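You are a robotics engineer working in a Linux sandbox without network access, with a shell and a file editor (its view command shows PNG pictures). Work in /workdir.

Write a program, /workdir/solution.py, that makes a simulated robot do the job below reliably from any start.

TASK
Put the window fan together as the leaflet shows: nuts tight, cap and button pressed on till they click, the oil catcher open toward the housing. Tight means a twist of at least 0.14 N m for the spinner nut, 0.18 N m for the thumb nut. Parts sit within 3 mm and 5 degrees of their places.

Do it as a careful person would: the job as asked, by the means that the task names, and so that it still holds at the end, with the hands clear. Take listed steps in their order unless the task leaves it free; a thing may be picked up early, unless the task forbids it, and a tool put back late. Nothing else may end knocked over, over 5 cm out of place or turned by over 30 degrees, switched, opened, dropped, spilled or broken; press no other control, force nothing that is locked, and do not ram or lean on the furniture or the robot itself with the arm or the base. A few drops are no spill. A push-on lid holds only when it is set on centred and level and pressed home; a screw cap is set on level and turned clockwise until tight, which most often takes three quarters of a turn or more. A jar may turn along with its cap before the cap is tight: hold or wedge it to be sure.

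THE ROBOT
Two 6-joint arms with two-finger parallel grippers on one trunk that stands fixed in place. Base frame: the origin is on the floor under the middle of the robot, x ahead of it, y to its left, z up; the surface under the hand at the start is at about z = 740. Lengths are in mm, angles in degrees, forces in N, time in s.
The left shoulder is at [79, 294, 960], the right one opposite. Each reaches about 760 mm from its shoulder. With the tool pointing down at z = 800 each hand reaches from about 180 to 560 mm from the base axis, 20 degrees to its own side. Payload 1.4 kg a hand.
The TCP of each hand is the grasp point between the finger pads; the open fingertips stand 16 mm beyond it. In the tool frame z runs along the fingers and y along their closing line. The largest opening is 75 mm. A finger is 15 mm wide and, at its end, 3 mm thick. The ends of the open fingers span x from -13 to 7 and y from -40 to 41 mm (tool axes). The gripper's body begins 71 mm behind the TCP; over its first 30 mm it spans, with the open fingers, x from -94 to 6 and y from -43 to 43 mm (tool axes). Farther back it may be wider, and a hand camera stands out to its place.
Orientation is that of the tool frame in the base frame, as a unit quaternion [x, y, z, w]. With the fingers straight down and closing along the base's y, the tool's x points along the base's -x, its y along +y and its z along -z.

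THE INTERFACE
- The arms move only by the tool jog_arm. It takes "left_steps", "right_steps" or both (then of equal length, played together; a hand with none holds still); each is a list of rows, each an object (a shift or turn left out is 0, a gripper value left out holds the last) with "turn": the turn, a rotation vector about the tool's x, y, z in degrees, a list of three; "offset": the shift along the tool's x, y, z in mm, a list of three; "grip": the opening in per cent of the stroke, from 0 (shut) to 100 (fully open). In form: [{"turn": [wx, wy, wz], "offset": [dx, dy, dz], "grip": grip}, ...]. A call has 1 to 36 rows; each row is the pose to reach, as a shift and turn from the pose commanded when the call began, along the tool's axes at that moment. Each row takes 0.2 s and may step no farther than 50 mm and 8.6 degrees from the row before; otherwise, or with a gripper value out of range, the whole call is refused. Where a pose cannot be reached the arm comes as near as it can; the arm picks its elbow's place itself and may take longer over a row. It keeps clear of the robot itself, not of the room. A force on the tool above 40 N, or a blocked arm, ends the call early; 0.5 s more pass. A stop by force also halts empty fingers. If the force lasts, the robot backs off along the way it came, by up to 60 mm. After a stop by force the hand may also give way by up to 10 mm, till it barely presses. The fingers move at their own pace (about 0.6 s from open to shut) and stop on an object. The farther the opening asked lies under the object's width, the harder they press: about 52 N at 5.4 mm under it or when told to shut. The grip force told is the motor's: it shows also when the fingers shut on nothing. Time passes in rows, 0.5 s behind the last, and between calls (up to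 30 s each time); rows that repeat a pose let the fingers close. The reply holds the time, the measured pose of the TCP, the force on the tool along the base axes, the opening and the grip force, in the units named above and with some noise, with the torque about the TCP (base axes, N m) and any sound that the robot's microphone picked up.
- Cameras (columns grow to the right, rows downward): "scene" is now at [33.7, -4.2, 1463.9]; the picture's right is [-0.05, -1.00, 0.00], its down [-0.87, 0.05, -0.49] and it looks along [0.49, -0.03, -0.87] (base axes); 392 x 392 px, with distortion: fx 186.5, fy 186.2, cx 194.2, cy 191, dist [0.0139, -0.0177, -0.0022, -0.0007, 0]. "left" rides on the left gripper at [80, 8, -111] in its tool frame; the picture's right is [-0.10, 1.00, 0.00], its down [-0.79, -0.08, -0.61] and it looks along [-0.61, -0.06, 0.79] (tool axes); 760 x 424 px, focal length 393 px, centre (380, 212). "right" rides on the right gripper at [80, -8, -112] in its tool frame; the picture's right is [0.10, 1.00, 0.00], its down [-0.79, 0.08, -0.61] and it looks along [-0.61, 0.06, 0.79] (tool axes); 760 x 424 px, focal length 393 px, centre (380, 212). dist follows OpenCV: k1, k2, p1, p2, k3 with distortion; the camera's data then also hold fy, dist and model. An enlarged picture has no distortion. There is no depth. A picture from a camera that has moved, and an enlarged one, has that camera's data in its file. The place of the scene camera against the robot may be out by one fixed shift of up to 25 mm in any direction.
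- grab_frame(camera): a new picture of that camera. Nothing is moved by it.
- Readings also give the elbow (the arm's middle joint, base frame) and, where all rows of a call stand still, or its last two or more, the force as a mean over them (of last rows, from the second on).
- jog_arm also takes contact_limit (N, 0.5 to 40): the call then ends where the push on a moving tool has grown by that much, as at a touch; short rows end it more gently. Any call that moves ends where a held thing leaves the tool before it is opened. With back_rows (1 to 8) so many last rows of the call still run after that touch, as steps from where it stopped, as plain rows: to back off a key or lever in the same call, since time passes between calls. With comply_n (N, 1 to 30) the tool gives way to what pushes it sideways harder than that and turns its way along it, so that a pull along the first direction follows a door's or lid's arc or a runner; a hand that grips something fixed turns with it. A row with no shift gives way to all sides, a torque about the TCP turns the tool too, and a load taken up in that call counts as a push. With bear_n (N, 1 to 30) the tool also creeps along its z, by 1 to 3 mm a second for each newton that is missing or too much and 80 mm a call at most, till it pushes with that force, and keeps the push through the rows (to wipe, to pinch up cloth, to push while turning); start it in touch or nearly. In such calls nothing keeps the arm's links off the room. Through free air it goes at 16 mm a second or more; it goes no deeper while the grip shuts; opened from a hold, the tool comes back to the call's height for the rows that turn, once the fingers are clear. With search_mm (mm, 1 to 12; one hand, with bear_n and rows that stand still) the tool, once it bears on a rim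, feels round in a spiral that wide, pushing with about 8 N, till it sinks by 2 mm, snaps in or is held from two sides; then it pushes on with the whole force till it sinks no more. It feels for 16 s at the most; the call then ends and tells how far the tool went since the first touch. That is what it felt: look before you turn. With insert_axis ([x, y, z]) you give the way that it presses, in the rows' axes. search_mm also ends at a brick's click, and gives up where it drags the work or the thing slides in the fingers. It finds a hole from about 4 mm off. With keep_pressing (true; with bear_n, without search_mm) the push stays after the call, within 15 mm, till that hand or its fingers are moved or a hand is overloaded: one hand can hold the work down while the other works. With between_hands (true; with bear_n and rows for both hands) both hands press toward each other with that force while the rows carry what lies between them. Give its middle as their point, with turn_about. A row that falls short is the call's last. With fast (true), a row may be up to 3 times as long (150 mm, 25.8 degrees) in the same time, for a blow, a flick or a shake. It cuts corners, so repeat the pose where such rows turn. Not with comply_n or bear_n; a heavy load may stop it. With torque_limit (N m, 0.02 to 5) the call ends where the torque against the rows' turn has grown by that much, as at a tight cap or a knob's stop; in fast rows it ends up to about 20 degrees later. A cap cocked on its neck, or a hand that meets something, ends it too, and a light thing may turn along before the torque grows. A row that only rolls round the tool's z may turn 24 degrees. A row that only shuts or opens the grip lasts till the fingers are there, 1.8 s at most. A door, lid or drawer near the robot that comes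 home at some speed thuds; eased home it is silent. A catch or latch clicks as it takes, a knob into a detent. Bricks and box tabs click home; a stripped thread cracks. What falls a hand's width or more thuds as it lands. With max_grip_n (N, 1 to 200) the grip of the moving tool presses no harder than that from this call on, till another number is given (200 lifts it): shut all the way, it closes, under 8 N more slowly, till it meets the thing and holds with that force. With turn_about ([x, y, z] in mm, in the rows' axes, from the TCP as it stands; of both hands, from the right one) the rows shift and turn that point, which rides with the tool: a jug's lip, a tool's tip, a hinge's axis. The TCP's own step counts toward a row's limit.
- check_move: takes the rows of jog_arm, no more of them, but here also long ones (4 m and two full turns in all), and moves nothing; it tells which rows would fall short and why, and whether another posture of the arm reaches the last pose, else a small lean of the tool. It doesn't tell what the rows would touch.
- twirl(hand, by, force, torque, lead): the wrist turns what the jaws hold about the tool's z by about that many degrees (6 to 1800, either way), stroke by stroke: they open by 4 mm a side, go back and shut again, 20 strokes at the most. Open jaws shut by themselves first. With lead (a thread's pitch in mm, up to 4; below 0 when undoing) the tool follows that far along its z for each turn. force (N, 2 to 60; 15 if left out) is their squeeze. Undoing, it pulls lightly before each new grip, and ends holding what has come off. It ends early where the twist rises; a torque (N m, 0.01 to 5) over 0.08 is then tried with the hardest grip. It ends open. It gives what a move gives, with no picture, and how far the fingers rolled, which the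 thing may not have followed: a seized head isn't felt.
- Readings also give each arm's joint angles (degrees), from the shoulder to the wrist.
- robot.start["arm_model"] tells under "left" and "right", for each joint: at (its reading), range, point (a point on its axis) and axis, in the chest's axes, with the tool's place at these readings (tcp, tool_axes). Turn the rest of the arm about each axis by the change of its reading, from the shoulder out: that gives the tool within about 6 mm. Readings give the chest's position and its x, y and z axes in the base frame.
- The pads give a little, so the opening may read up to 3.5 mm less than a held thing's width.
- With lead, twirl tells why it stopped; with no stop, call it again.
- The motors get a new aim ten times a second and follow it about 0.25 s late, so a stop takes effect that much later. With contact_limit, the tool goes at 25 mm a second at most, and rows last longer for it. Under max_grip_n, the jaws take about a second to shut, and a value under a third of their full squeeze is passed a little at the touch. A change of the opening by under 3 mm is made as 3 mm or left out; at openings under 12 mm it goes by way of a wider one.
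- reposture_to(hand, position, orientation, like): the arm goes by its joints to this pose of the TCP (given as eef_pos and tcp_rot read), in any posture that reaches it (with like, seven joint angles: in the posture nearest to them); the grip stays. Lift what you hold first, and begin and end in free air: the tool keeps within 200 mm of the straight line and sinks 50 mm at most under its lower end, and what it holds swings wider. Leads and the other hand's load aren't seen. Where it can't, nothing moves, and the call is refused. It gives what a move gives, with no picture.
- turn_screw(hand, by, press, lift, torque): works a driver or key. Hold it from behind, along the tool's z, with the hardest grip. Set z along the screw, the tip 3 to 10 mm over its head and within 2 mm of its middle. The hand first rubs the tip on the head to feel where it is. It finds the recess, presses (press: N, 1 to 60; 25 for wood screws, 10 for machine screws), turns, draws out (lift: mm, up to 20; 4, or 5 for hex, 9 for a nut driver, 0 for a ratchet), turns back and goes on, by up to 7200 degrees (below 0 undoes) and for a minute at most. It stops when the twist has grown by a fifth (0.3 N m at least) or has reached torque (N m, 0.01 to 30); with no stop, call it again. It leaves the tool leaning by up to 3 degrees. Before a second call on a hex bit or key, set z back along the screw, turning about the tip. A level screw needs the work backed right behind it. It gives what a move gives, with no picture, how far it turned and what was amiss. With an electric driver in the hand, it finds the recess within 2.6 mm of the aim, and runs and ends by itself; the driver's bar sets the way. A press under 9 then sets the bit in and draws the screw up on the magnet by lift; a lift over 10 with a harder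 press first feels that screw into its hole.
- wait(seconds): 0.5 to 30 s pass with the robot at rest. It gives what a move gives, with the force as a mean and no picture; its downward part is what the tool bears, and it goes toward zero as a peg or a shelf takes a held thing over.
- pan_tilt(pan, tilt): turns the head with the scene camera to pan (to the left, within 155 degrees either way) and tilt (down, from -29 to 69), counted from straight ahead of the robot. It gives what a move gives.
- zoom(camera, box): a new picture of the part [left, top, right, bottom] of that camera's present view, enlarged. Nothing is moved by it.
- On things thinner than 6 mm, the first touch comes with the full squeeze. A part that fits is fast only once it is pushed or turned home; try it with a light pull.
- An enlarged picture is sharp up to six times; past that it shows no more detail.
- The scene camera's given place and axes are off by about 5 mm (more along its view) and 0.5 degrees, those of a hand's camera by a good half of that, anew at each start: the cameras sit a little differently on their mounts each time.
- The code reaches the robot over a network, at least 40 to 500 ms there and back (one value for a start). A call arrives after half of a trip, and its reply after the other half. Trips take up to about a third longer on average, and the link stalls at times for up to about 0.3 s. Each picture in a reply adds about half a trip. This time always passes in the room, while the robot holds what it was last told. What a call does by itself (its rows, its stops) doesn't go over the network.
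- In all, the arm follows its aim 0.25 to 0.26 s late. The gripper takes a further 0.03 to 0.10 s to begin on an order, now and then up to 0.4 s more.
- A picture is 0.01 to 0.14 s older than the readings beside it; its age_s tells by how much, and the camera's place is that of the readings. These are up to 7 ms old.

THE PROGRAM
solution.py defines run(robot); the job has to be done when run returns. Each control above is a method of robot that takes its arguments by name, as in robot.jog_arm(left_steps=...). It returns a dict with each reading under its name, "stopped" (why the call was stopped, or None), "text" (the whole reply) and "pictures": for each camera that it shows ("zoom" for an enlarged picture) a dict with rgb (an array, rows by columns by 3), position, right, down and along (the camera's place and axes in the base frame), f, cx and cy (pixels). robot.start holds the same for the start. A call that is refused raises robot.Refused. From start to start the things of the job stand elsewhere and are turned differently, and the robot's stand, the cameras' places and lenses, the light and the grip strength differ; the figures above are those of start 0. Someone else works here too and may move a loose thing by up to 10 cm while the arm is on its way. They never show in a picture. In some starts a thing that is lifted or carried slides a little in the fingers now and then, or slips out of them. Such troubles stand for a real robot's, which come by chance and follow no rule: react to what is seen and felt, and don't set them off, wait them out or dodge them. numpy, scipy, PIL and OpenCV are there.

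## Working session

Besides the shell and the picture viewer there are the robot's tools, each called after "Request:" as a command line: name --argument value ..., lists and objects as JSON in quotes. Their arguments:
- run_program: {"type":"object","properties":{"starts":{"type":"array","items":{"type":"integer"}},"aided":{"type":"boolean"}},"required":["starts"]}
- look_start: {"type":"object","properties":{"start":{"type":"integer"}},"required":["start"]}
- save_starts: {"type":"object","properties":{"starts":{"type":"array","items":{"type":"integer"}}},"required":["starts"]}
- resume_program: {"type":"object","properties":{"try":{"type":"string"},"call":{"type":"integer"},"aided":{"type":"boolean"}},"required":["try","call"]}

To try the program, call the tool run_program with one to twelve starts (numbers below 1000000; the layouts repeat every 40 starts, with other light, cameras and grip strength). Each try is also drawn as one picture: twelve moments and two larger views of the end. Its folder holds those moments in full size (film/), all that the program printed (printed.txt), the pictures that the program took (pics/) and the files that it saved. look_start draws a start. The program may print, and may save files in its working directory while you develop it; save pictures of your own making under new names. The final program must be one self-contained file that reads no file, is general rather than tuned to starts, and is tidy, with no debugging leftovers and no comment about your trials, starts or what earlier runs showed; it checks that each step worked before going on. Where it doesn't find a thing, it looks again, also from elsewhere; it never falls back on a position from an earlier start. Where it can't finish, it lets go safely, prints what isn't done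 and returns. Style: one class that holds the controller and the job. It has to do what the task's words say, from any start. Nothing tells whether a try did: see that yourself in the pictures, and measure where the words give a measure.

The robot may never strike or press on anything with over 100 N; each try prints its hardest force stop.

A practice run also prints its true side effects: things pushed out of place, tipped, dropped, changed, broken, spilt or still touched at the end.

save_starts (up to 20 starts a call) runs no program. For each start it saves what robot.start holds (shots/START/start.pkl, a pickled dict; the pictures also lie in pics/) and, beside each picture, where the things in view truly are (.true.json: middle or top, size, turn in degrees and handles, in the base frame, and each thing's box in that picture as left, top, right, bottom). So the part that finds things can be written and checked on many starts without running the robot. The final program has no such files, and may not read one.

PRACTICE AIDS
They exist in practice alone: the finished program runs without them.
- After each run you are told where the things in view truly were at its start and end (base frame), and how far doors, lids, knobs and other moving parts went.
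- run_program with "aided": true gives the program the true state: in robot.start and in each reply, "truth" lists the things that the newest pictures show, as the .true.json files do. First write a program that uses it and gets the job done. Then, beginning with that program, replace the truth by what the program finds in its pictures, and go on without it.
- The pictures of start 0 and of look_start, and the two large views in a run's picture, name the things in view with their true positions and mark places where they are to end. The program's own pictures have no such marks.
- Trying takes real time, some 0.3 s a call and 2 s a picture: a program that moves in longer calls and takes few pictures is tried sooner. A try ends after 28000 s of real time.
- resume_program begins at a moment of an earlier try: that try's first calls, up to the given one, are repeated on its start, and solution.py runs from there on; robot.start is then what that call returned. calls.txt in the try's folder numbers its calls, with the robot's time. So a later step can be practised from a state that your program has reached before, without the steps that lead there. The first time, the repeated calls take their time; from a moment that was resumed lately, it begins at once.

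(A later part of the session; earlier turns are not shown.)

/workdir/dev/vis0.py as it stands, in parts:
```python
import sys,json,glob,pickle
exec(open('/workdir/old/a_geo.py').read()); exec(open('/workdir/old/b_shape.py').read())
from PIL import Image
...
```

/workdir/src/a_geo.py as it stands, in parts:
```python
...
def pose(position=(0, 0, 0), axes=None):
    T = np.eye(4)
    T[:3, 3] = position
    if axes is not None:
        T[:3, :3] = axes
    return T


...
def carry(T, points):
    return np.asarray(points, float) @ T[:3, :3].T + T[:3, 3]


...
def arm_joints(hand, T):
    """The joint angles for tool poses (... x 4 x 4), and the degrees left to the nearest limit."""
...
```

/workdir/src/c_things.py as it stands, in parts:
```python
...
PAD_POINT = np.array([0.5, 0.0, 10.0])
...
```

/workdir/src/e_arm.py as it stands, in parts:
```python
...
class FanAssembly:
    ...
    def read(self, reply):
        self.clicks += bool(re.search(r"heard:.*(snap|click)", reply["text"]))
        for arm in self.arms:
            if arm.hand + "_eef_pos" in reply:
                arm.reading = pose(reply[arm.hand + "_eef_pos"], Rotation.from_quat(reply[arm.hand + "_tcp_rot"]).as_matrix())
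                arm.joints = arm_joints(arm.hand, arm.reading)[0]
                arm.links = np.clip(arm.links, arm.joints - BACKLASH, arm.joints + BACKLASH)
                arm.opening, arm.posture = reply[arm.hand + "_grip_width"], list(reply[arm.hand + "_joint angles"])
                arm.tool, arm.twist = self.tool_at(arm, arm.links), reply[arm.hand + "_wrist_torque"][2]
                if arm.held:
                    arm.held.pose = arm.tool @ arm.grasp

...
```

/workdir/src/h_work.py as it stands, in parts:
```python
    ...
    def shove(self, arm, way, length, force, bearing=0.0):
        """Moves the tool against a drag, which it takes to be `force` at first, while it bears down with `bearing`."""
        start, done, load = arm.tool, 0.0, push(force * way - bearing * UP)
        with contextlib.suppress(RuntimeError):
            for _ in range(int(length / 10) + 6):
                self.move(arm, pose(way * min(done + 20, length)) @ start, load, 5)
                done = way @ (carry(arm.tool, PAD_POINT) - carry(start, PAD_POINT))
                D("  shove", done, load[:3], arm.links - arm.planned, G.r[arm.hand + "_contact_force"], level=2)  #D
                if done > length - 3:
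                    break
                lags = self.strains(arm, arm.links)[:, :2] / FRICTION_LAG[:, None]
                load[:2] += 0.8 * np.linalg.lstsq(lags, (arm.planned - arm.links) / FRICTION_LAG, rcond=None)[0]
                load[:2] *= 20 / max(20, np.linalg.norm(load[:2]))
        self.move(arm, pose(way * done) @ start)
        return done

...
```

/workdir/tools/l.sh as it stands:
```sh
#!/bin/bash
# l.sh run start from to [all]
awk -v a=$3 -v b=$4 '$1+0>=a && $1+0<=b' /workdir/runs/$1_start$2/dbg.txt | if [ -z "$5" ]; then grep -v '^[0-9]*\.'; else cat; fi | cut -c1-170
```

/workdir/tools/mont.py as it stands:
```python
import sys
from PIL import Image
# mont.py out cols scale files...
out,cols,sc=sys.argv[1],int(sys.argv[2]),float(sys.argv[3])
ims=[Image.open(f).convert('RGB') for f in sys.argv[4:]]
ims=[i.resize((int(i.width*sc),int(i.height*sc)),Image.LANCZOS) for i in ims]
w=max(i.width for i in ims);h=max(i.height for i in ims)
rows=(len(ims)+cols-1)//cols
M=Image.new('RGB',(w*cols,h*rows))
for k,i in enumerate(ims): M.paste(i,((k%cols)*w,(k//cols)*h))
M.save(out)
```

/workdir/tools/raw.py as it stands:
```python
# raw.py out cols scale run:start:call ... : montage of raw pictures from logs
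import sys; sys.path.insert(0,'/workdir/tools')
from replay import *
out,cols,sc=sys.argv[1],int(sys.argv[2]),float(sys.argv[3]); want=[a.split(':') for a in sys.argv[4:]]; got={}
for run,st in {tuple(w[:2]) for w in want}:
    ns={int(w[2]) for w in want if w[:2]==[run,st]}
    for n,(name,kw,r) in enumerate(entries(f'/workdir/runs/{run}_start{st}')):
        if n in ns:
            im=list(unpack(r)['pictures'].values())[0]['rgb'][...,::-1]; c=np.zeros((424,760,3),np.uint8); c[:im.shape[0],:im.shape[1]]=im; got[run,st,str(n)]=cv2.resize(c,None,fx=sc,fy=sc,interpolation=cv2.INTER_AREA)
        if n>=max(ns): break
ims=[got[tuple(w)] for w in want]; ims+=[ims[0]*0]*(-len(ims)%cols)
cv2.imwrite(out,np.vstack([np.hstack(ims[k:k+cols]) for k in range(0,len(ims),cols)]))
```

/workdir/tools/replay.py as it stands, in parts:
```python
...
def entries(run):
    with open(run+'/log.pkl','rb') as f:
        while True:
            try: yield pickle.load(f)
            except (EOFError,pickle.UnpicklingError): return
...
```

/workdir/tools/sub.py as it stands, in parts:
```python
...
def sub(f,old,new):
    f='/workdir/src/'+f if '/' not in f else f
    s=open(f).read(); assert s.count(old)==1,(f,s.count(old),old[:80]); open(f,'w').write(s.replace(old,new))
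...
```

```bash
cd /workdir && python tools/raw.py tmp/m.jpg 3 0.66 013:1:276 013:1:284 013:1:295 013:5:263 013:5:291 013:0:272 2>&1 | tail -1; ls runs/013_start0/o02[67]*; cat > tools/tr.py <<'E'
# tr.py run start from to hand [part] : readings per call
import sys; sys.path.insert(0,'/workdir/tools')
from replay import entries
exec(''.join(open('/workdir/src/'+f).read() for f in ('a_geo.py','b_shape.py','c_things.py')))
np.set_printoptions(precision=1,suppress=True,linewidth=200)
run,st,a,b,h=sys.argv[1:6]; part=sys.argv[6:]
for n,(name,kw,r) in enumerate(entries(f'/workdir/runs/{run}_start{st}')):
    if n>int(b): break
    if n>=int(a) and not isinstance(r,str) and h+'_eef_pos' in r:
        T=pose(r[h+'_eef_pos'],Rotation.from_quat(r[h+'_tcp_rot']).as_matrix()); rows=kw.get(h+'_steps',[])
        t=[(t['centre'],t['tilt'],t['yaw']) for t in r.get('truth',[]) if t['name'] in part]
        print(' '.join(str(x) for x in (n,name[:3],len(rows),carry(T,PAD_POINT),arm_joints(h,T)[0],'F',r[h+'_contact_force'],'w',r[h+'_grip_width'],t)).replace('  ',' ').replace('  ',' ').replace('.0,',',').replace('.0]',']'))
E
python tools/tr.py 013 1 279 292 left 'red washer'; python tools/tr.py 013 5 265 270 left 'red washer'; python tools/tr.py 013 15 493 496 right 'fan guard'; python tools/tr.py 013 8 179 182 left 'grease ring'
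```

```text
IndexError: list index out of range
runs/013_start0/o0261_seat0.jpg
runs/013_start0/o0266_inspect.jpg
runs/013_start0/o0274_held.jpg
runs/013_start0/o0275_flat.jpg
runs/013_start0/o0278_seat0.jpg
runs/013_start0/o0278_seat1.jpg
279 jog 3 [681.6 78. 792. ] [-19.8 72. 40.2 24.4 -0.3 1.3] F [1.2, -0.4, -0.7] w 40.3 [([680, 89, 760], 0, -89.0)]
280 jog 6 [685.1 76.4 788.1] [-19.9 72.4 41. 22.1 -0.4 1.2] F [0, -0.1, 1.1] w 40.3 [([680, 89, 760], 0, -89.0)]
281 jog 3 [680.4 77.4 778.7] [-19.9 72.6 42. 22. -0.3 1.1] F [0.2, -0.4, 1] w 40.3 [([680, 89, 760], 0, -89.0)]
282 jog 3 [680.1 77.9 777.7] [-19.9 72.5 42.5 21.6 -0.2 1.6] F [-5.8, 2.7, 1.3] w 24.0 [([680, 88, 761], 3, -94.0)]
283 jog 8 [681.9 80.2 797.4] [-19.6 71.8 39.2 25.8 -0. 1.6] F [-4.1, 1.2, -1] w 24.0 [([681, 88, 779], 3, -94.0)]
285 jog 9 [685. 76.1 844.1] [-19.8 70.3 32.4 33. -0.1 1.6] F [-2, 0.6, -0.7] w 24.0 [([684, 86, 826], 3, -94.0)]
286 jog 4 [681.1 76.8 797. ] [-19.9 72.7 37.4 27.2 -0.2 1.1] F [-1.7, 0.7, 0.8] w 24.0 [([680, 86, 780], 3, -94.0)]
287 jog 8 [680.8 76. 781. ] [-20. 73. 40.7 23. -0.1 1.2] F [2.2, -0.3, 4.7] w 24.0 [([680, 86, 764], 3, -94.0)]
288 jog 2 [680.9 77.3 781.2] [-19.9 73. 40.6 23.2 -0.2 1.2] F [-2.3, 0.9, 1.7] w 24.0 [([680, 86, 763], 3, -94.0)]
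289 jog 3 [679. 77.8 777.9] [-19.9 73.1 40.8 23.4 -0.1 1.2] F [0.3, -0.8, -0.3] w 35.0 [([680, 87, 762], 16, -96.0)]
290 jog 8 [682.1 79.7 810.5] [-19.6 71.7 36.3 29.1 -0.2 1.2] F [3.3, -0.8, -1.5] w 35.0 [([680, 87, 762], 16, -96.0)]
291 jog 3 [681.7 79.7 811.7] [-19.6 71.5 36.5 29.1 -0.2 1.2] F [3.7, -1.5, -1] w 44.0 [([680, 87, 762], 16, -96.0)]
292 jog 8 [682.6 79.8 866.9] [-19.6 71.2 24.9 40.3 -0.2 1.2] F [-5.4, 1.8, -0.4] w 44.0 [([680, 87, 762], 16, -96.0)]
265 jog 3 [677.3 35.5 778.9] [-24.3 79.9 27.4 29.2 -5.5 -5.9] F [-2.2, 0.4, 0.4] w 39.8 [([674, 35, 760], 0, -90.0)]
266 jog 6 [676.6 36.3 766.1] [-24.2 80. 30.1 26.4 -5.5 -5.6] F [0, -0.1, 1.3] w 39.8 [([674, 35, 760], 0, -90.0)]
267 jog 3 [677.7 34.9 763.1] [-24.3 81.2 28.5 26.7 -5.5 -5.7] F [0.6, -1.3, 3.4] w 24.5 [([675, 36, 761], 1, -90.0)]
268 jog 8 [673.1 37.2 768.8] [-24.3 82. 24.6 31.6 -5.5 -5.7] F [0.6, -0.4, -1.4] w 24.5 [([669, 39, 765], 1, -90.0)]
269 jog 7 [665.1 42.8 796. ] [-24.1 83.2 14.7 42.7 -5.4 -5.2] F [-1.2, 1.2, 1.4] w 24.5 [([657, 46, 773], 7, -90.0)]
270 jog 4 [691.1 28.7 834.2] [-24.3 76.9 23.9 30.7 -5.6 -5.7] F [-0.5, -0.3, 1] w 24.5 [([662, 44, 754], 5, -90.0)]
493 jog 6 [ 721.3 -461.8 792.9] [-11.8 75.1 36.8 20.3 11. 13.4] F [-1.4, 0.5, 1.1] w 53.8 [([717, -465, 779], 6, -87.0)]
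494 jog 3 [ 722.2 -462.1 792.9] [-11.8 75.9 35.1 21.2 11. 13.4] F [-3.7, 0.4, 1.1] w 38.6 [([718, -464, 779], 6, -87.0)]
495 jog 8 [ 717. -461.3 797.2] [-11.8 75.3 34.4 24. 11.1 13.5] F [-0.2, 0.2, -2.4] w 38.6 [([712, -462, 782], 7, -88.0)]
496 jog 4 [ 714.8 -462.8 799.7] [-11.9 75.7 32.7 26.1 11.3 13.5] F [0.1, -0.7, -1.7] w 38.6 [([711, -463, 785], 8, -88.0)]
179 jog 6 [737.2 409. 803.1] [ 5.1 72.3 43.9 11.7 -20.3 -17.1] F [1.3, 0.3, 0.7] w 17.8 [([771, 343, 776], 0, 140.0)]
180 jog 3 [737.8 409.2 801. ] [ 5. 72.9 43.1 12. -20.4 -17.1] F [-4.5, -0.1, 1.3] w 1.9 [([774, 343, 776], 0, 141.0)]
181 jog 8 [732.9 409.3 805.7] [ 5.1 72.2 42.3 15.1 -20.3 -17.1] F [1.9, -1.3, -2.1] w 1.9 [([769, 343, 778], 2, 142.0)]
182 jog 10 [725.3 408.3 840.6] [ 5. 70.4 36.3 25.6 -20.6 -17. ] F [-0.7, -0.4, -1.6] w 1.9 [([759, 342, 810], 5, 142.0)]
```

```bash
cd /workdir && python tools/mont.py tmp/m.jpg 3 0.66 runs/013_start1/o0276_inspect.jpg runs/013_start1/o0284_held.jpg runs/013_start1/o0295_inspect.jpg runs/013_start0/o0274_held.jpg runs/013_start2/o0633_inspect.jpg runs/013_start2/o0649_inspect.jpg
```

```text
(no output)
```

View /workdir/tmp/m.jpg

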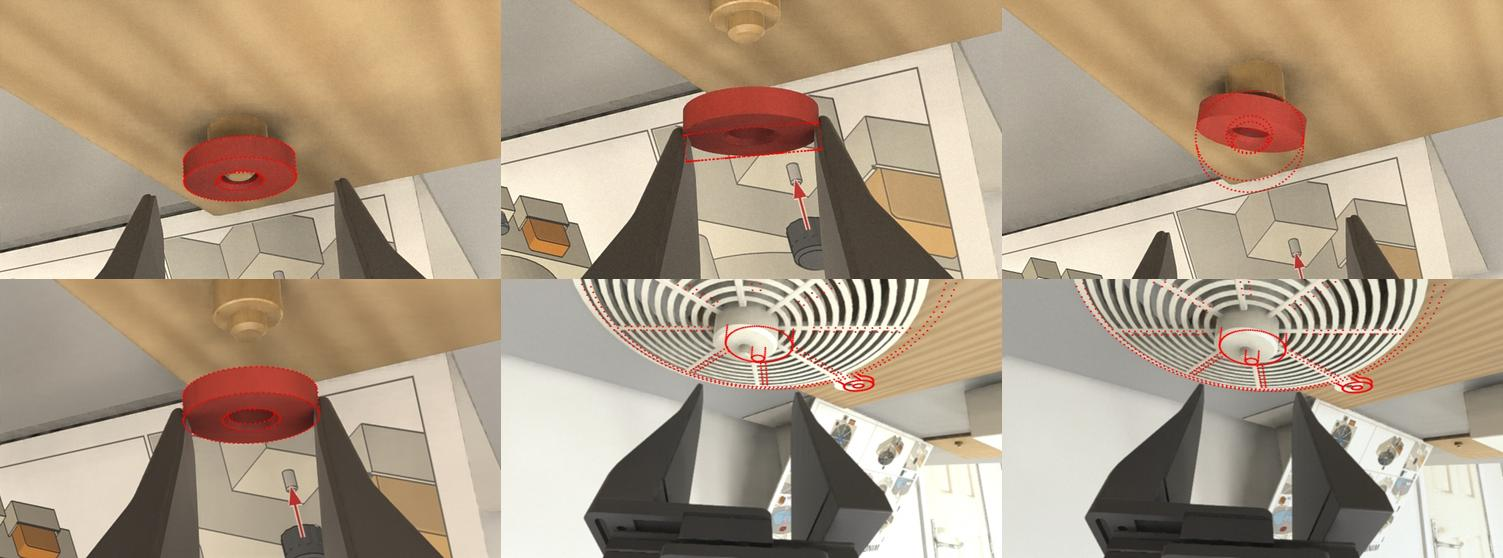

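```bash
cd /workdir && tools/l.sh 013 5 470 484 all| cut -c1-140; python tools/tr.py 013 5 479 483 right 'spinner nut';python tools/tr.py 013 5 507 507 right 'spinner nut'; echo; tools/l.sh 013 7 655 678 all | cut -c1-140;  python tools/tr.py 013 7 662 666 right; python tools/tr.py 013 7 673 676 right;  tools/l.sh 013 5 727 734 all | cut -c1-140; python tools/tr.py 013 5 731 733 right; python tools/tr.py 013 1 84 87 right; grep -h stroke runs/013_start*/dbg.txt | tr '\n' '|'
```

```text
470.   spin 1900 True 0.04 0.04 -1.89 T[0,0,2]/0/-76
471.   spin 2000 True 0.08 0.08 -2.49 T[0,0,2]/0/-176
477.   spin 2100 True 0.03 0.03 -3.45 T[0,0,2]/0/117
478.   spin 2200 True 0.05 0.05 -3.98 T[0,0,2]/0/19
483 TROUBLE the fingers missed it
479 jog 3 [ 493.2 -145.1 818.7] [15. 48.5 70. 63.4 2.2 97.3] F [2, 0.9, -0.2] w 41.1 [([491, -141, 827], 0, 19.0)]
480 jog 3 [ 496.6 -145.7 822.3] [14.9 48.3 69.5 63.6 2.4 97.8] F [0.9, 0.6, -0.2] w 41.1 [([491, -141, 827], 0, 19.0)]
481 jog 11 [ 506.2 -142.7 825.9] [18.6 55.5 55.1 62.7 -1.9 1.2] F [3.2, 1.1, 0.2] w 41.1 [([491, -141, 827], 0, 21.0)]
482 jog 11 [ 493.5 -120.3 823.2] [ 23.7 48.1 68.9 62.2 -11. -95. ] F [1.8, 4.8, 1.3] w 41.1 [([491, -141, 828], 0, 62.0)]
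483 jog 3 [ 481.4 -124.6 822.6] [ 23.7 47.9 69.4 64.7 -11.3 -95.4] F [-0.4, 3.9, 0.7] w 0.0 [([491, -141, 827], 0, 57.0)]
507 jog 3 [ 492.4 -122. 823.3] [ 23.8 47.9 69.2 62.5 -10.5 -95.6] F [2, 4.8, -0.1] w 0.0 [([491, -141, 826], 0, 115.0)]

660.   spin 1900 True 0.00 0.00 -5.24 T[0,-1,0]/0/-13
661.   spin 2000 True 0.01 0.01 -5.44 T[0,-1,-1]/0/-111
666 TROUBLE the fingers missed it
668 stroke right 21 4.99
672  seat using 0.87 109 [0.2 -0.2 -0.4 -0.1] guard 0.89 241 [0.4 0.5 -0.4 -0.1] part 0.88 [0.2 -0. -5.9 0. -0.3 -0. ]
672  gap [0.1 -0. -0.1] 0.24 T[1,-1,-1]/0/-102
676 TEXT ['stopped in row 1 (right hand): the held thing left the tool; the commanded pose is now the measured one']
677 TROUBLE the arm was stopped on its way
662 jog 3 [427.8 -10.3 855.8] [35.5 44.5 68. 65.8 7. 97.7] F [1.6, 1.5, 0.6] w 36.0 []
663 jog 3 [427.7 -11.3 856.5] [35.4 44.5 67.9 66.1 7. 97.6] F [-1.1, 0.3, -1] w 36.0 []
664 jog 11 [424.6 -9.6 861.7] [39.3 51.4 54.5 66.8 2.3 1.3] F [-4.7, -4.4, -0.7] w 36.0 []
665 jog 11 [416.9 1.6 858.2] [ 43.7 44.6 67.4 66.3 -5. -95. ] F [0.2, 2.4, 0.7] w 36.0 []
666 jog 3 [413.3 4.2 857.8] [ 43.9 44.4 67.9 66.1 -5.9 -95.4] F [1.3, 2.8, -1.1] w 0.0 []
673 jog 3 [429.4 -9.4 890.2] [39.4 51.3 48.2 72.3 1.1 -8.4] F [0, 0.9, 1.2] w 35.0 []
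674 jog 6 [427.8 -10.1 860. ] [39.4 51.5 54.8 66.1 1.1 -8.3] F [4.3, 3.4, 0.5] w 35.0 []
675 jog 11 [418.6 2.2 858.1] [ 43.6 44.9 67. 66.3 -5.2 -95.2] F [1.8, 5.3, -0.2] w 35.0 []
676 jog 3 [410.4 5.7 856.3] [ 43.9 44.5 67.9 66.3 -6.9 -95.8] F [-0.9, 0.1, -0.2] w 0.0 []
728.   spin 2160 True 0.10 0.10 1.05 T[0,0,-1]/0/-124
733 TEXT ['stopped in row 8 (right hand): the held thing left the tool; the commanded pose is now the measured one']
734.   spin 2240 False -0.02 -0.02 10.67 T[0,0,-1]/0/-131
731 jog 11 [578.3 -63.5 862.7] [ 19.1 57.4 47.2 50.7 -27.2 -42.2] F [-3.7, -0.5, -0.8] w 35.7 []
732 jog 3 [578.6 -63.3 864. ] [ 19.1 57.3 47.1 50.7 -27.4 -42.6] F [-3, -0.4, -0.1] w 25.8 []
733 jog 10 [592.5 -66. 870.7] [27.8 53.9 53. 42.3 21.7 35.1] F [0.2, 0.5, -0.3] w 0.0 []
84 jog 8 [436.4 -90.6 778.8] [25.7 53.4 71. 55.4 -1.2 29.2] F [-1, 0.9, 0.6] w 22.0 []
85 jog 3 [435.6 -90.8 777.4] [25.7 53.3 71.5 55. -1.2 29.2] F [0.6, -0.6, 2.5] w 0.7 []
86 jog 3 [435.8 -91.1 777.3] [25.7 53.3 71.5 55. -1.2 29.1] F [1.2, -0.1, 3.1] w 0.7 []
87 jog 6 [413. -90.6 780.2] [26.8 48.9 79.1 52.1 -1.8 30. ] F [-0.6, 0.1, 0.8] w 0.0 []
324 stroke right 20 10.00|505 stroke left 11 30.01|683 stroke right 22 0.01|390 stroke right 22 4.99|533 stroke left 21 5.01|398 stroke right 21 4.99|485 stroke right 21 4.99|509 stroke right 21 4.99|519 stroke right 21 4.99|605 stroke right 10 35.00|794 stroke right 22 0.01|289 stroke right 21 0.01|443 stroke right 22 0.01|589 stroke right 21 4.99|668 stroke right 21 4.99|679 stroke right 21 4.99|
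```

```bash
cd /workdir && cat > tmp/q.py <<'E'
import sys,re,glob; sys.path.insert(0,'/workdir/tools')
from replay import *
import collections
F=collections.defaultdict(list); W=collections.defaultdict(list)
for d in glob.glob('runs/01[23]_start*'):
    spans=[]; 
    for l in open(d+'/dbg.txt'):
        m=re.match(r'(\d+) plan (\w+ \w+)',l); w=l.split()
        if m: name=m.group(2)
        if len(w)>2 and w[1]=='way': hand=w[2]
        if len(w)>1 and w[1]=='held': a=int(w[0])
        if len(w)>1 and w[1]=='lower' and a: spans.append((a-1,int(w[0]),name,hand)); a=0
    for n,(nm,kw,r) in enumerate(entries(d)):
        if nm=='jog_arm' and not isinstance(r,str):
            for a,b,name,hand in spans:
                if a<=n<b: F[name].append(r[hand+'_contact_force'][2])
            if kw.get('max_grip_n')==15:
                h=[k for k in kw if 'steps' in k][0][:-6]; W[d[-10:]].append(r[h+'_grip_width'])
for k,v in F.items(): print(k,len(v),np.round(np.percentile(v,[25,50,75]),1),round(np.mean(v),2))
for k,v in W.items(): print(k,sorted(collections.Counter(np.round(v)).items()))
E
python tmp/q.py | sed 's/np.float64//g'; tools/l.sh 013 8 320 332 all | cut -c1-140
```

```text
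brass spacer 64 [-0.9 -0.4  0.3] -0.35
grease ring 91 [-1.4 -0.7 -0.2] -0.82
fan wheel 70 [-1.  -0.5  0.1] -0.57
red washer 52 [-0.5  0.4  0.9] 0.17
spinner nut 42 [-0.6 -0.2  0.4] -0.19
fan guard 27 [-1.4 -1.1 -0.6] -1.09
thumb nut 44 [-0.9 -0.4  0.5] -0.26
guard cap 16 [-0.6  0.   0.5] -0.06
oil catcher 53 [-0.5  0.2  0.6] 0.07
speed button 12 [0.2 0.4 1. ] 0.58
13_start15 [((30.0), 8), ((31.0), 3)]
013_start7 [((0.0), 2), ((25.0), 1), ((26.0), 23), ((30.0), 1), ((31.0), 10)]
012_start0 [((31.0), 10), ((32.0), 4)]
013_start2 [((31.0), 11)]
013_start5 [((0.0), 3), ((26.0), 37), ((30.0), 1), ((31.0), 11), ((32.0), 2)]
013_start0 [((26.0), 35), ((31.0), 7), ((32.0), 5)]
326.   shove 17.90 [-6. 0. -14.] [0.01 -0.04 0.24 -0.75 -0.35 -0.23] [6.0, -0.4, 12.9]
327.   shove 35.10 [-6.4 -0.21 -14. ] [0.08 0.05 0.26 -0.35 -0.57 -0.23] [8.2, 0.2, 13.3]
332 board 0.92 [32.02 -0.13] 0.07
```

```bash
cd /workdir && ls && wc -l src/*.py dev/*.py && cat src/a_geo.py src/b_shape.py
```

```text
__pycache__
dev
old
pics
runs
shots
solution.py
src
start0
tmp
tools
   183 src/a_geo.py
   156 src/b_shape.py
   172 src/c_things.py
   224 src/d_vision.py
   212 src/e_arm.py
   291 src/f_look.py
   104 src/g_plan.py
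   319 src/h_work.py
    91 src/i_job.py
    30 dev/base0.py
    19 dev/base1.py
    52 dev/dbg.py
    39 dev/e1.py
    24 dev/e2.py
    37 dev/e3.py
    28 dev/e4.py
    19 dev/e5.py
    15 dev/e6.py
    11 dev/lib.py
     5 dev/main.py
    39 dev/t1.py
    38 dev/t2.py
    33 dev/t3.py
    92 dev/vis0.py
  2233 total
"""Puts the window fan together as its leaflet shows."""
import contextlib
import functools
import itertools
import re
from types import SimpleNamespace as Record

import cv2
import numpy as np
from scipy.optimize import least_squares
from scipy.spatial import ConvexHull
from scipy.spatial.transform import Rotation

# ---------------------------------------------------------------- poses (4 x 4, mm and degrees)

UP = np.array([0.0, 0.0, 1.0])


def unit(v):
    v = np.asarray(v, float)
    return v / np.maximum(np.linalg.norm(v, axis=-1, keepdims=True), 1e-9)


def pose(position=(0, 0, 0), axes=None):
    T = np.eye(4)
    T[:3, 3] = position
    if axes is not None:
        T[:3, :3] = axes
    return T


def shift(x=0.0, y=0.0, z=0.0):
    return pose((x, y, z))


def turn(x=0.0, y=0.0, z=0.0):
    return pose(axes=cv2.Rodrigues(np.radians(np.array([x, y, z], float)))[0])


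def inverse(T):
    return pose(-T[:3, :3].T @ T[:3, 3], T[:3, :3].T)


def carry(T, points):
    return np.asarray(points, float) @ T[:3, :3].T + T[:3, 3]


def from_six(v):
    """The pose of a shift and a rotation vector."""
    return pose(v[:3], turn(*v[3:])[:3, :3])


def to_six(T):
    return np.r_[T[:3, 3], Rotation.from_matrix(T[:3, :3]).as_rotvec(degrees=True)]


def heading(v):
    return np.degrees(np.arctan2(v[1], v[0]))


def angle(a, b):
    return np.degrees(np.arccos(np.clip(unit(a) @ unit(b), -1, 1)))


def wrap(a, period=360.0):
    return (a + period / 2) % period - period / 2


def swing(a, b):
    """The shortest turn that takes direction a to direction b."""
    axis = np.cross(a, b)
    if np.linalg.norm(axis) < 1e-9:
        axis = np.cross(a, (0.6, 0.8, 0.01))
    return turn(*unit(axis) * angle(a, b))


def about(point, T):
    """The turn T, made about a point."""
    return pose(point) @ T @ pose(-np.asarray(point, float))


def between(A, B, part):
    return A @ from_six(to_six(inverse(A) @ B) * part)


def tool_down(yaw=0.0, tilt=0.0):
    """The tool pointing down, the backs of its fingers toward `yaw`, their tips swung that way by `tilt`."""
    return turn(z=yaw) @ turn(y=180 - tilt)


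def grid(*axes):
    return np.array(list(itertools.product(*axes)), float)


def shifts(offsets):
    T = np.tile(np.eye(4), (len(offsets), 1, 1))
    T[:, :3, 3] = offsets
    return T


# ---------------------------------------------------------------- the arms' geometry

SIDE = {"left": 1.0, "right": -1.0}
JOINT_LOW = np.array([-140.0, -88.0, 14.0, -88.0, -88.0, -118.0])
JOINT_HIGH = np.array([140.0, 118.0, 175.0, 88.0, 88.0, 118.0])
UPPER_ARM, FOREARM, FOREARM_CRANK, WRIST_LINK = 264.0, 245.0, 60.0, 73.9
TCP_FROM_WRIST = np.array([44.0, 0.0, 166.3])
JOINT_AXES = (2, 1, 1, 1, 0, 2)
LINKS = ((20.0, 0, 0), (0, 0, UPPER_ARM), (-FOREARM_CRANK, 0, FOREARM), (0, 0, WRIST_LINK), (0, 0, 0), TCP_FROM_WRIST)
LINK_WEIGHTS = ((1, 12.2, (0, 0, 130)), (2, 8.3, (-54, 0, 120)), (3, 4.5, (0, 0, 55)), (4, 3.4, (0, 0, 10)),
                (5, 5.9, (0, 0, 75)))
JOINT_GIVE = np.array([0.05, 0.05, 0.04, 0.33, 0.3, 0.3])  # degrees per N m, not seen by the readings
SERVO_GIVE = np.degrees(1 / np.array([80.0, 80.0, 80.0, 10.0, 10.0, 10.0]))  # degrees per N m, reading against command
FRICTION_LAG = np.array([0.2, 0.6, 0.4, 0.45, 0.3, 0.3])
BACKLASH = np.array([0.18, 0.04, 0.0, 0.0, 0.08, 0.06])
CAMERA_MOUNT = {"left": (80.043, 7.837, -111.769, -28.408, -31.356, 91.723),
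                "right": (79.978, -7.769, -111.949, -30.552, -27.691, 81.102)}
# An arm's errors: the zero of each joint, the pose of its base, the pose of its camera.
ERROR_SPREAD = np.array([0.5, 0.6, 0.6, 3.0, 1.5, 3.0, 15, 15, 15, 0.5, 0.5, 0.1, 2.5, 2.5, 2.5, 0.3, 0.3, 0.3])
USUAL_ERRORS = np.r_[np.zeros(10), -1.0, np.zeros(7)]


def arm_base(hand):
    return np.array([60.0, 300.0 * SIDE[hand], 960.0])


def arm_frames(hand, joints):
    """The frames of the six joints and, last, of the tool."""
    T, frames = pose(arm_base(hand)), []
    for value, axis, link in zip(joints, JOINT_AXES, LINKS):
        T = T @ turn(*np.eye(3)[axis] * value)
        frames.append(T)
        T = T @ pose(link)
    return frames + [T]


def arm_joints(hand, T):
    """The joint angles for tool poses (... x 4 x 4), and the degrees left to the nearest limit."""
    R = T[..., :3, :3]
    wrist = T[..., :3, 3] - R @ TCP_FROM_WRIST - arm_base(hand)
    pan = np.arctan2(wrist[..., 1], wrist[..., 0])
    out = np.cos(pan)[..., None] * R[..., 0, :] + np.sin(pan)[..., None] * R[..., 1, :]
    across = np.cos(pan)[..., None] * R[..., 1, :] - np.sin(pan)[..., None] * R[..., 0, :]
    pitch = np.arctan2(out[..., 2], R[..., 2, 2]) % (2 * np.pi)
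    yaw = -np.arcsin(np.clip(across[..., 2], -1, 1))
    roll = np.arctan2(across[..., 0], across[..., 1])
    reach = np.hypot(wrist[..., 0], wrist[..., 1]) - LINKS[0][0] - WRIST_LINK * np.sin(pitch)
    rise = wrist[..., 2] - WRIST_LINK * np.cos(pitch)
    fore = np.hypot(FOREARM, FOREARM_CRANK)
    cosine = (reach ** 2 + rise ** 2 - UPPER_ARM ** 2 - fore ** 2) / (2 * UPPER_ARM * fore)
    bend = np.arccos(np.clip(cosine, -1, 1))
    shoulder = np.arctan2(reach, rise) - np.arctan2(fore * np.sin(bend), UPPER_ARM + fore * np.cos(bend))
    elbow = bend + np.arctan2(FOREARM_CRANK, FOREARM)
    joints = np.degrees(np.stack([pan, shoulder, elbow, pitch - shoulder - elbow, yaw, roll], -1))
    spare = np.minimum(joints - JOINT_LOW, JOINT_HIGH - joints).min(-1)
    return joints, spare - 100 * np.maximum(cosine - 1, 0)


def jacobian(frames, point):
    """Turns a force (N) at a point and a torque (N m) into the joints' torques."""
    axes = np.array([T[:3, axis] for T, axis in zip(frames, JOINT_AXES)])
    return np.c_[np.cross(axes, point - np.array(frames[:6])[:, :3, 3]) / 1000, axes]


def sag(hand, joints):
    """How far the arm's weight bends its joints beyond their readings."""
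    frames = arm_frames(hand, joints)
    return JOINT_GIVE * sum(-weight * jacobian(frames, carry(frames[link], middle))[:, 2] * (np.arange(6) <= link)
                            for link, weight, middle in LINK_WEIGHTS)


def base_error(hand, errors):
    return about(arm_base(hand), from_six(errors[6:12]))


def true_tool(hand, bent_joints, errors):
    return base_error(hand, errors) @ arm_frames(hand, bent_joints + errors[:6])[-1]


def true_mount(hand, errors):
    return from_six(CAMERA_MOUNT[hand]) @ from_six(errors[12:18])


# ---------------------------------------------------------------- shapes


def hull(points, grow=0.0):
    """The half-spaces of the convex hull of some points."""
    planes = np.unique(ConvexHull(np.asarray(points, float)).equations.round(4), axis=0)
    planes[:, 3] -= grow
    return planes


def circle(radius, z, count=24):
    a = np.arange(count) * 2 * np.pi / count
    return np.c_[radius * np.cos(a), radius * np.sin(a), np.full(count, float(z))]


def corners(low, high):
    return grid(*zip(low, high))


def samples(a, b, spacing):
    count = max(1, int(np.linalg.norm(np.subtract(b, a)) / spacing + 0.37))
    return np.add(a, np.outer((np.arange(count) + 0.5) / count, np.subtract(b, a)))


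def new_shape(spacing=4.0):
    """A rigid thing: samples of its edges, and the convex solids that it is made of.

    A row of `edges` holds a point, its tangent, the normals of its two faces, its rounding and its weight.
    A row of `limbs` holds a point on an axis along z, and the radius and the normal's slope there.
    """
    return Record(spacing=spacing, edges=np.zeros((0, 14)), limbs=np.zeros((0, 5)), solids=[])


def add_solid(shape, points, hollow=None, shrink=0.4):
    """A convex body, perhaps with a convex hollow. It is kept a little small, not to hide its own edges."""
    points = np.asarray(points, float)
    middle = (points.min(0) + points.max(0)) / 2
    shape.solids.append(Record(points=points, planes=hull(points, -shrink), middle=middle,
                               hollow=None if hollow is None else hull(hollow, shrink),
                               radius=np.linalg.norm(points - middle, axis=1).max()))
    return shape


def add_edge(shape, points, tangent, one, other, rounding, weight):
    tangent, one, other = (np.broadcast_to(v, points.shape) for v in (tangent, one, other))
    core = points - rounding * (one + other) / (1 + (one * other).sum(1, keepdims=True))
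    shape.edges = np.r_[shape.edges, np.c_[core, tangent, one, other, np.tile((rounding, weight), (len(points), 1))]]


def add_line(shape, a, b, one=UP, other=UP, rounding=0.0, weight=1.0):
    add_edge(shape, samples(a, b, shape.spacing), unit(np.subtract(b, a)), one, other, rounding, weight)


def add_box(shape, low, high, rounding=0.0, recess=None, foot=1.0):
    """A box; `recess` is the low and high corner of a hollow in its top, `foot` the weight of its lowest edges."""
    bounds, axes = np.array([low, high], float), np.eye(3)
    for along, i, j in itertools.product(range(3), (0, 1), (0, 1)):
        u, v = (along + 1) % 3, (along + 2) % 3
        ends = bounds + np.outer((rounding, -rounding), axes[along])
        ends[:, u], ends[:, v] = bounds[i, u], bounds[j, v]
        add_line(shape, *ends, axes[u] * (2 * i - 1), axes[v] * (2 * j - 1), rounding, foot if ends[1, 2] == low[2] else 1.0)
    for along, i in itertools.product((0, 1), (0, 1)) if recess else ():
        ends = np.array(recess, float)
        ends[:, 1 - along], ends[:, 2] = ends[i, 1 - along], high[2]
        add_line(shape, *ends, UP, axes[1 - along] * (1 - 2 * i))
    return add_solid(shape, corners(low, high), recess and corners(*recess), 0.3 + 0.3 * rounding)


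def add_lathe(shape, profile, at=(0.0, 0.0), bore=None, solid=True):
    """A round body. The profile runs from its foot outward, up and inward: (radius, z[, rounding[, weight]])."""
    at = np.r_[at, 0.0]
    rows = np.array([tuple(p) + (0.0, 1.0)[len(p) - 2:] for p in profile])
    runs = unit(np.diff(rows[:, :2], axis=0))
    normals = np.c_[runs[:, 1], -runs[:, 0]]
    for (radius, z, rounding, weight), one, other in zip(rows[1:-1], normals, normals[1:]):
        out = circle(1.0, 0.0, max(12, int(2 * np.pi * radius / shape.spacing)))
        add_edge(shape, at + radius * out + z * UP, np.cross(UP, out), one[0] * out + one[1] * UP,
                 other[0] * out + other[1] * UP, rounding, weight)
    for a, b, run, normal in zip(rows, rows[1:], runs, normals):
        if normal[0] > 0.5:
            for radius, z in samples(a[:2] + a[2] * run, b[:2] - b[2] * run, shape.spacing):
                shape.limbs = np.r_[shape.limbs, [[at[0], at[1], z, radius, normal[1] / normal[0]]]]
    if solid:
        body = np.concatenate([at + circle(r - 0.3 * k, z, 32) for r, z, k, _ in rows])
        hollow = bore and at + np.r_[circle(bore * 1.005, -50, 32), circle(bore * 1.005, 200, 32)]
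        add_solid(shape, body, hollow, 0.3 + 0.2 * rows[:, 2].max())
    return shape


def ray_span(planes, eye, rays):
    """From where to where, in parts of their length, rays run inside some half-spaces."""
    slope = rays @ planes[:, :3].T
    t = -(planes[:, :3] @ eye + planes[:, 3]) / np.where(np.abs(slope) < 1e-9, 1e-9, slope)
    return np.where(slope <= -1e-9, t, 0).max(1).clip(0, 1), np.where(slope > -1e-9, t, 1).min(1).clip(0, 1)


def hidden(shape, eye, points):
    """Which points the shape hides from the eye."""
    rays = points - eye
    ways, found = unit(rays), np.zeros(len(points), bool)
    for solid in shape.solids:
        sight = solid.middle - eye
        near = ~found & (sight @ sight - (ways @ sight) ** 2 < solid.radius ** 2)
        if near.any():
            first, last = ray_span(solid.planes, eye, rays[near])
            hit = first < last
            if solid.hollow is not None:
                a, b = ray_span(solid.hollow, eye, rays[near])
                hit &= (a > first) | (b < last)
            found[near] = hit
    return found


def outline(shape, eye):
    """What shows from the eye: points, their tangents and their weights."""
    core, tangent, one, other = (shape.edges[:, k:k + 3] for k in (0, 3, 6, 9))
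    rounding, weight = shape.edges[:, 12], shape.edges[:, 13]
    middle, sight = unit(one + other), eye - core
    facing = ((sight * one).sum(1) > rounding).astype(int) + ((sight * other).sum(1) > rounding)
    out = unit(np.cross(tangent, sight))
    out *= np.sign((out * middle).sum(1, keepdims=True))
    found = [(core + rounding[:, None] * np.where((facing == 1)[:, None], out, middle), tangent,
              weight * (facing > 0) / np.where(facing == 1, 1.0, 1.0 + 2 * rounding ** 2))]
    axis, radius, slope = shape.limbs[:, :3], shape.limbs[:, 3], shape.limbs[:, 4]
    sight = eye - axis
    cosine = (radius - slope * sight[:, 2]) / np.maximum(np.hypot(sight[:, 0], sight[:, 1]), 1e-6)
    for side in (-1, 1):
        a = np.arctan2(sight[:, 1], sight[:, 0]) + side * np.arccos(cosine.clip(-1, 1))
        out = np.c_[np.cos(a), np.sin(a), np.zeros(len(a))]
        found.append((axis + radius[:, None] * out, unit(UP - slope[:, None] * out), np.abs(cosine) < 1))
    points, tangent, weight = (np.concatenate(column) for column in zip(*found))
    weight = weight * np.sqrt(1.0001 - (tangent * unit(points - eye)).sum(1) ** 2)
    keep = weight > 0.02
    keep[keep] = ~hidden(shape, eye, points[keep])
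    return points[keep], tangent[keep], weight[keep]


def clearance(poses, balls, things, enough=15.0):
    """For each pose, about how far some balls (x, y, z, radius) that ride on it keep from the table and the things."""
    points = np.einsum("nij,bj->nbi", poses[:, :3, :3], balls[:, :3]) + poses[:, None, :3, 3]
    gaps = np.minimum(points[..., 2] - TABLE, enough + balls[:, 3])
    span = (np.linalg.norm(balls[:, :3], axis=1) + balls[:, 3]).max() + enough
    for thing in things:
        local = None
        for solid in thing.shape.solids:
            if np.linalg.norm(poses[:, :3, 3] - carry(thing.pose, solid.middle), axis=1).min(initial=1e9) > span + solid.radius:
                continue
            local = carry(inverse(thing.pose), points) if local is None else local
            near = (np.abs(local - solid.middle) - (solid.points.max(0) - solid.middle)).max(-1) < gaps
            gap = (local[near] @ solid.planes[:, :3].T + solid.planes[:, 3]).max(-1)
            if solid.hollow is not None:
                gap = np.maximum(gap, -(local[near] @ solid.hollow[:, :3].T + solid.hollow[:, 3]).max(-1))
            gaps[near] = np.minimum(gaps[near], gap - 0.4)
    return (gaps - balls[:, 3]).min(1)
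```

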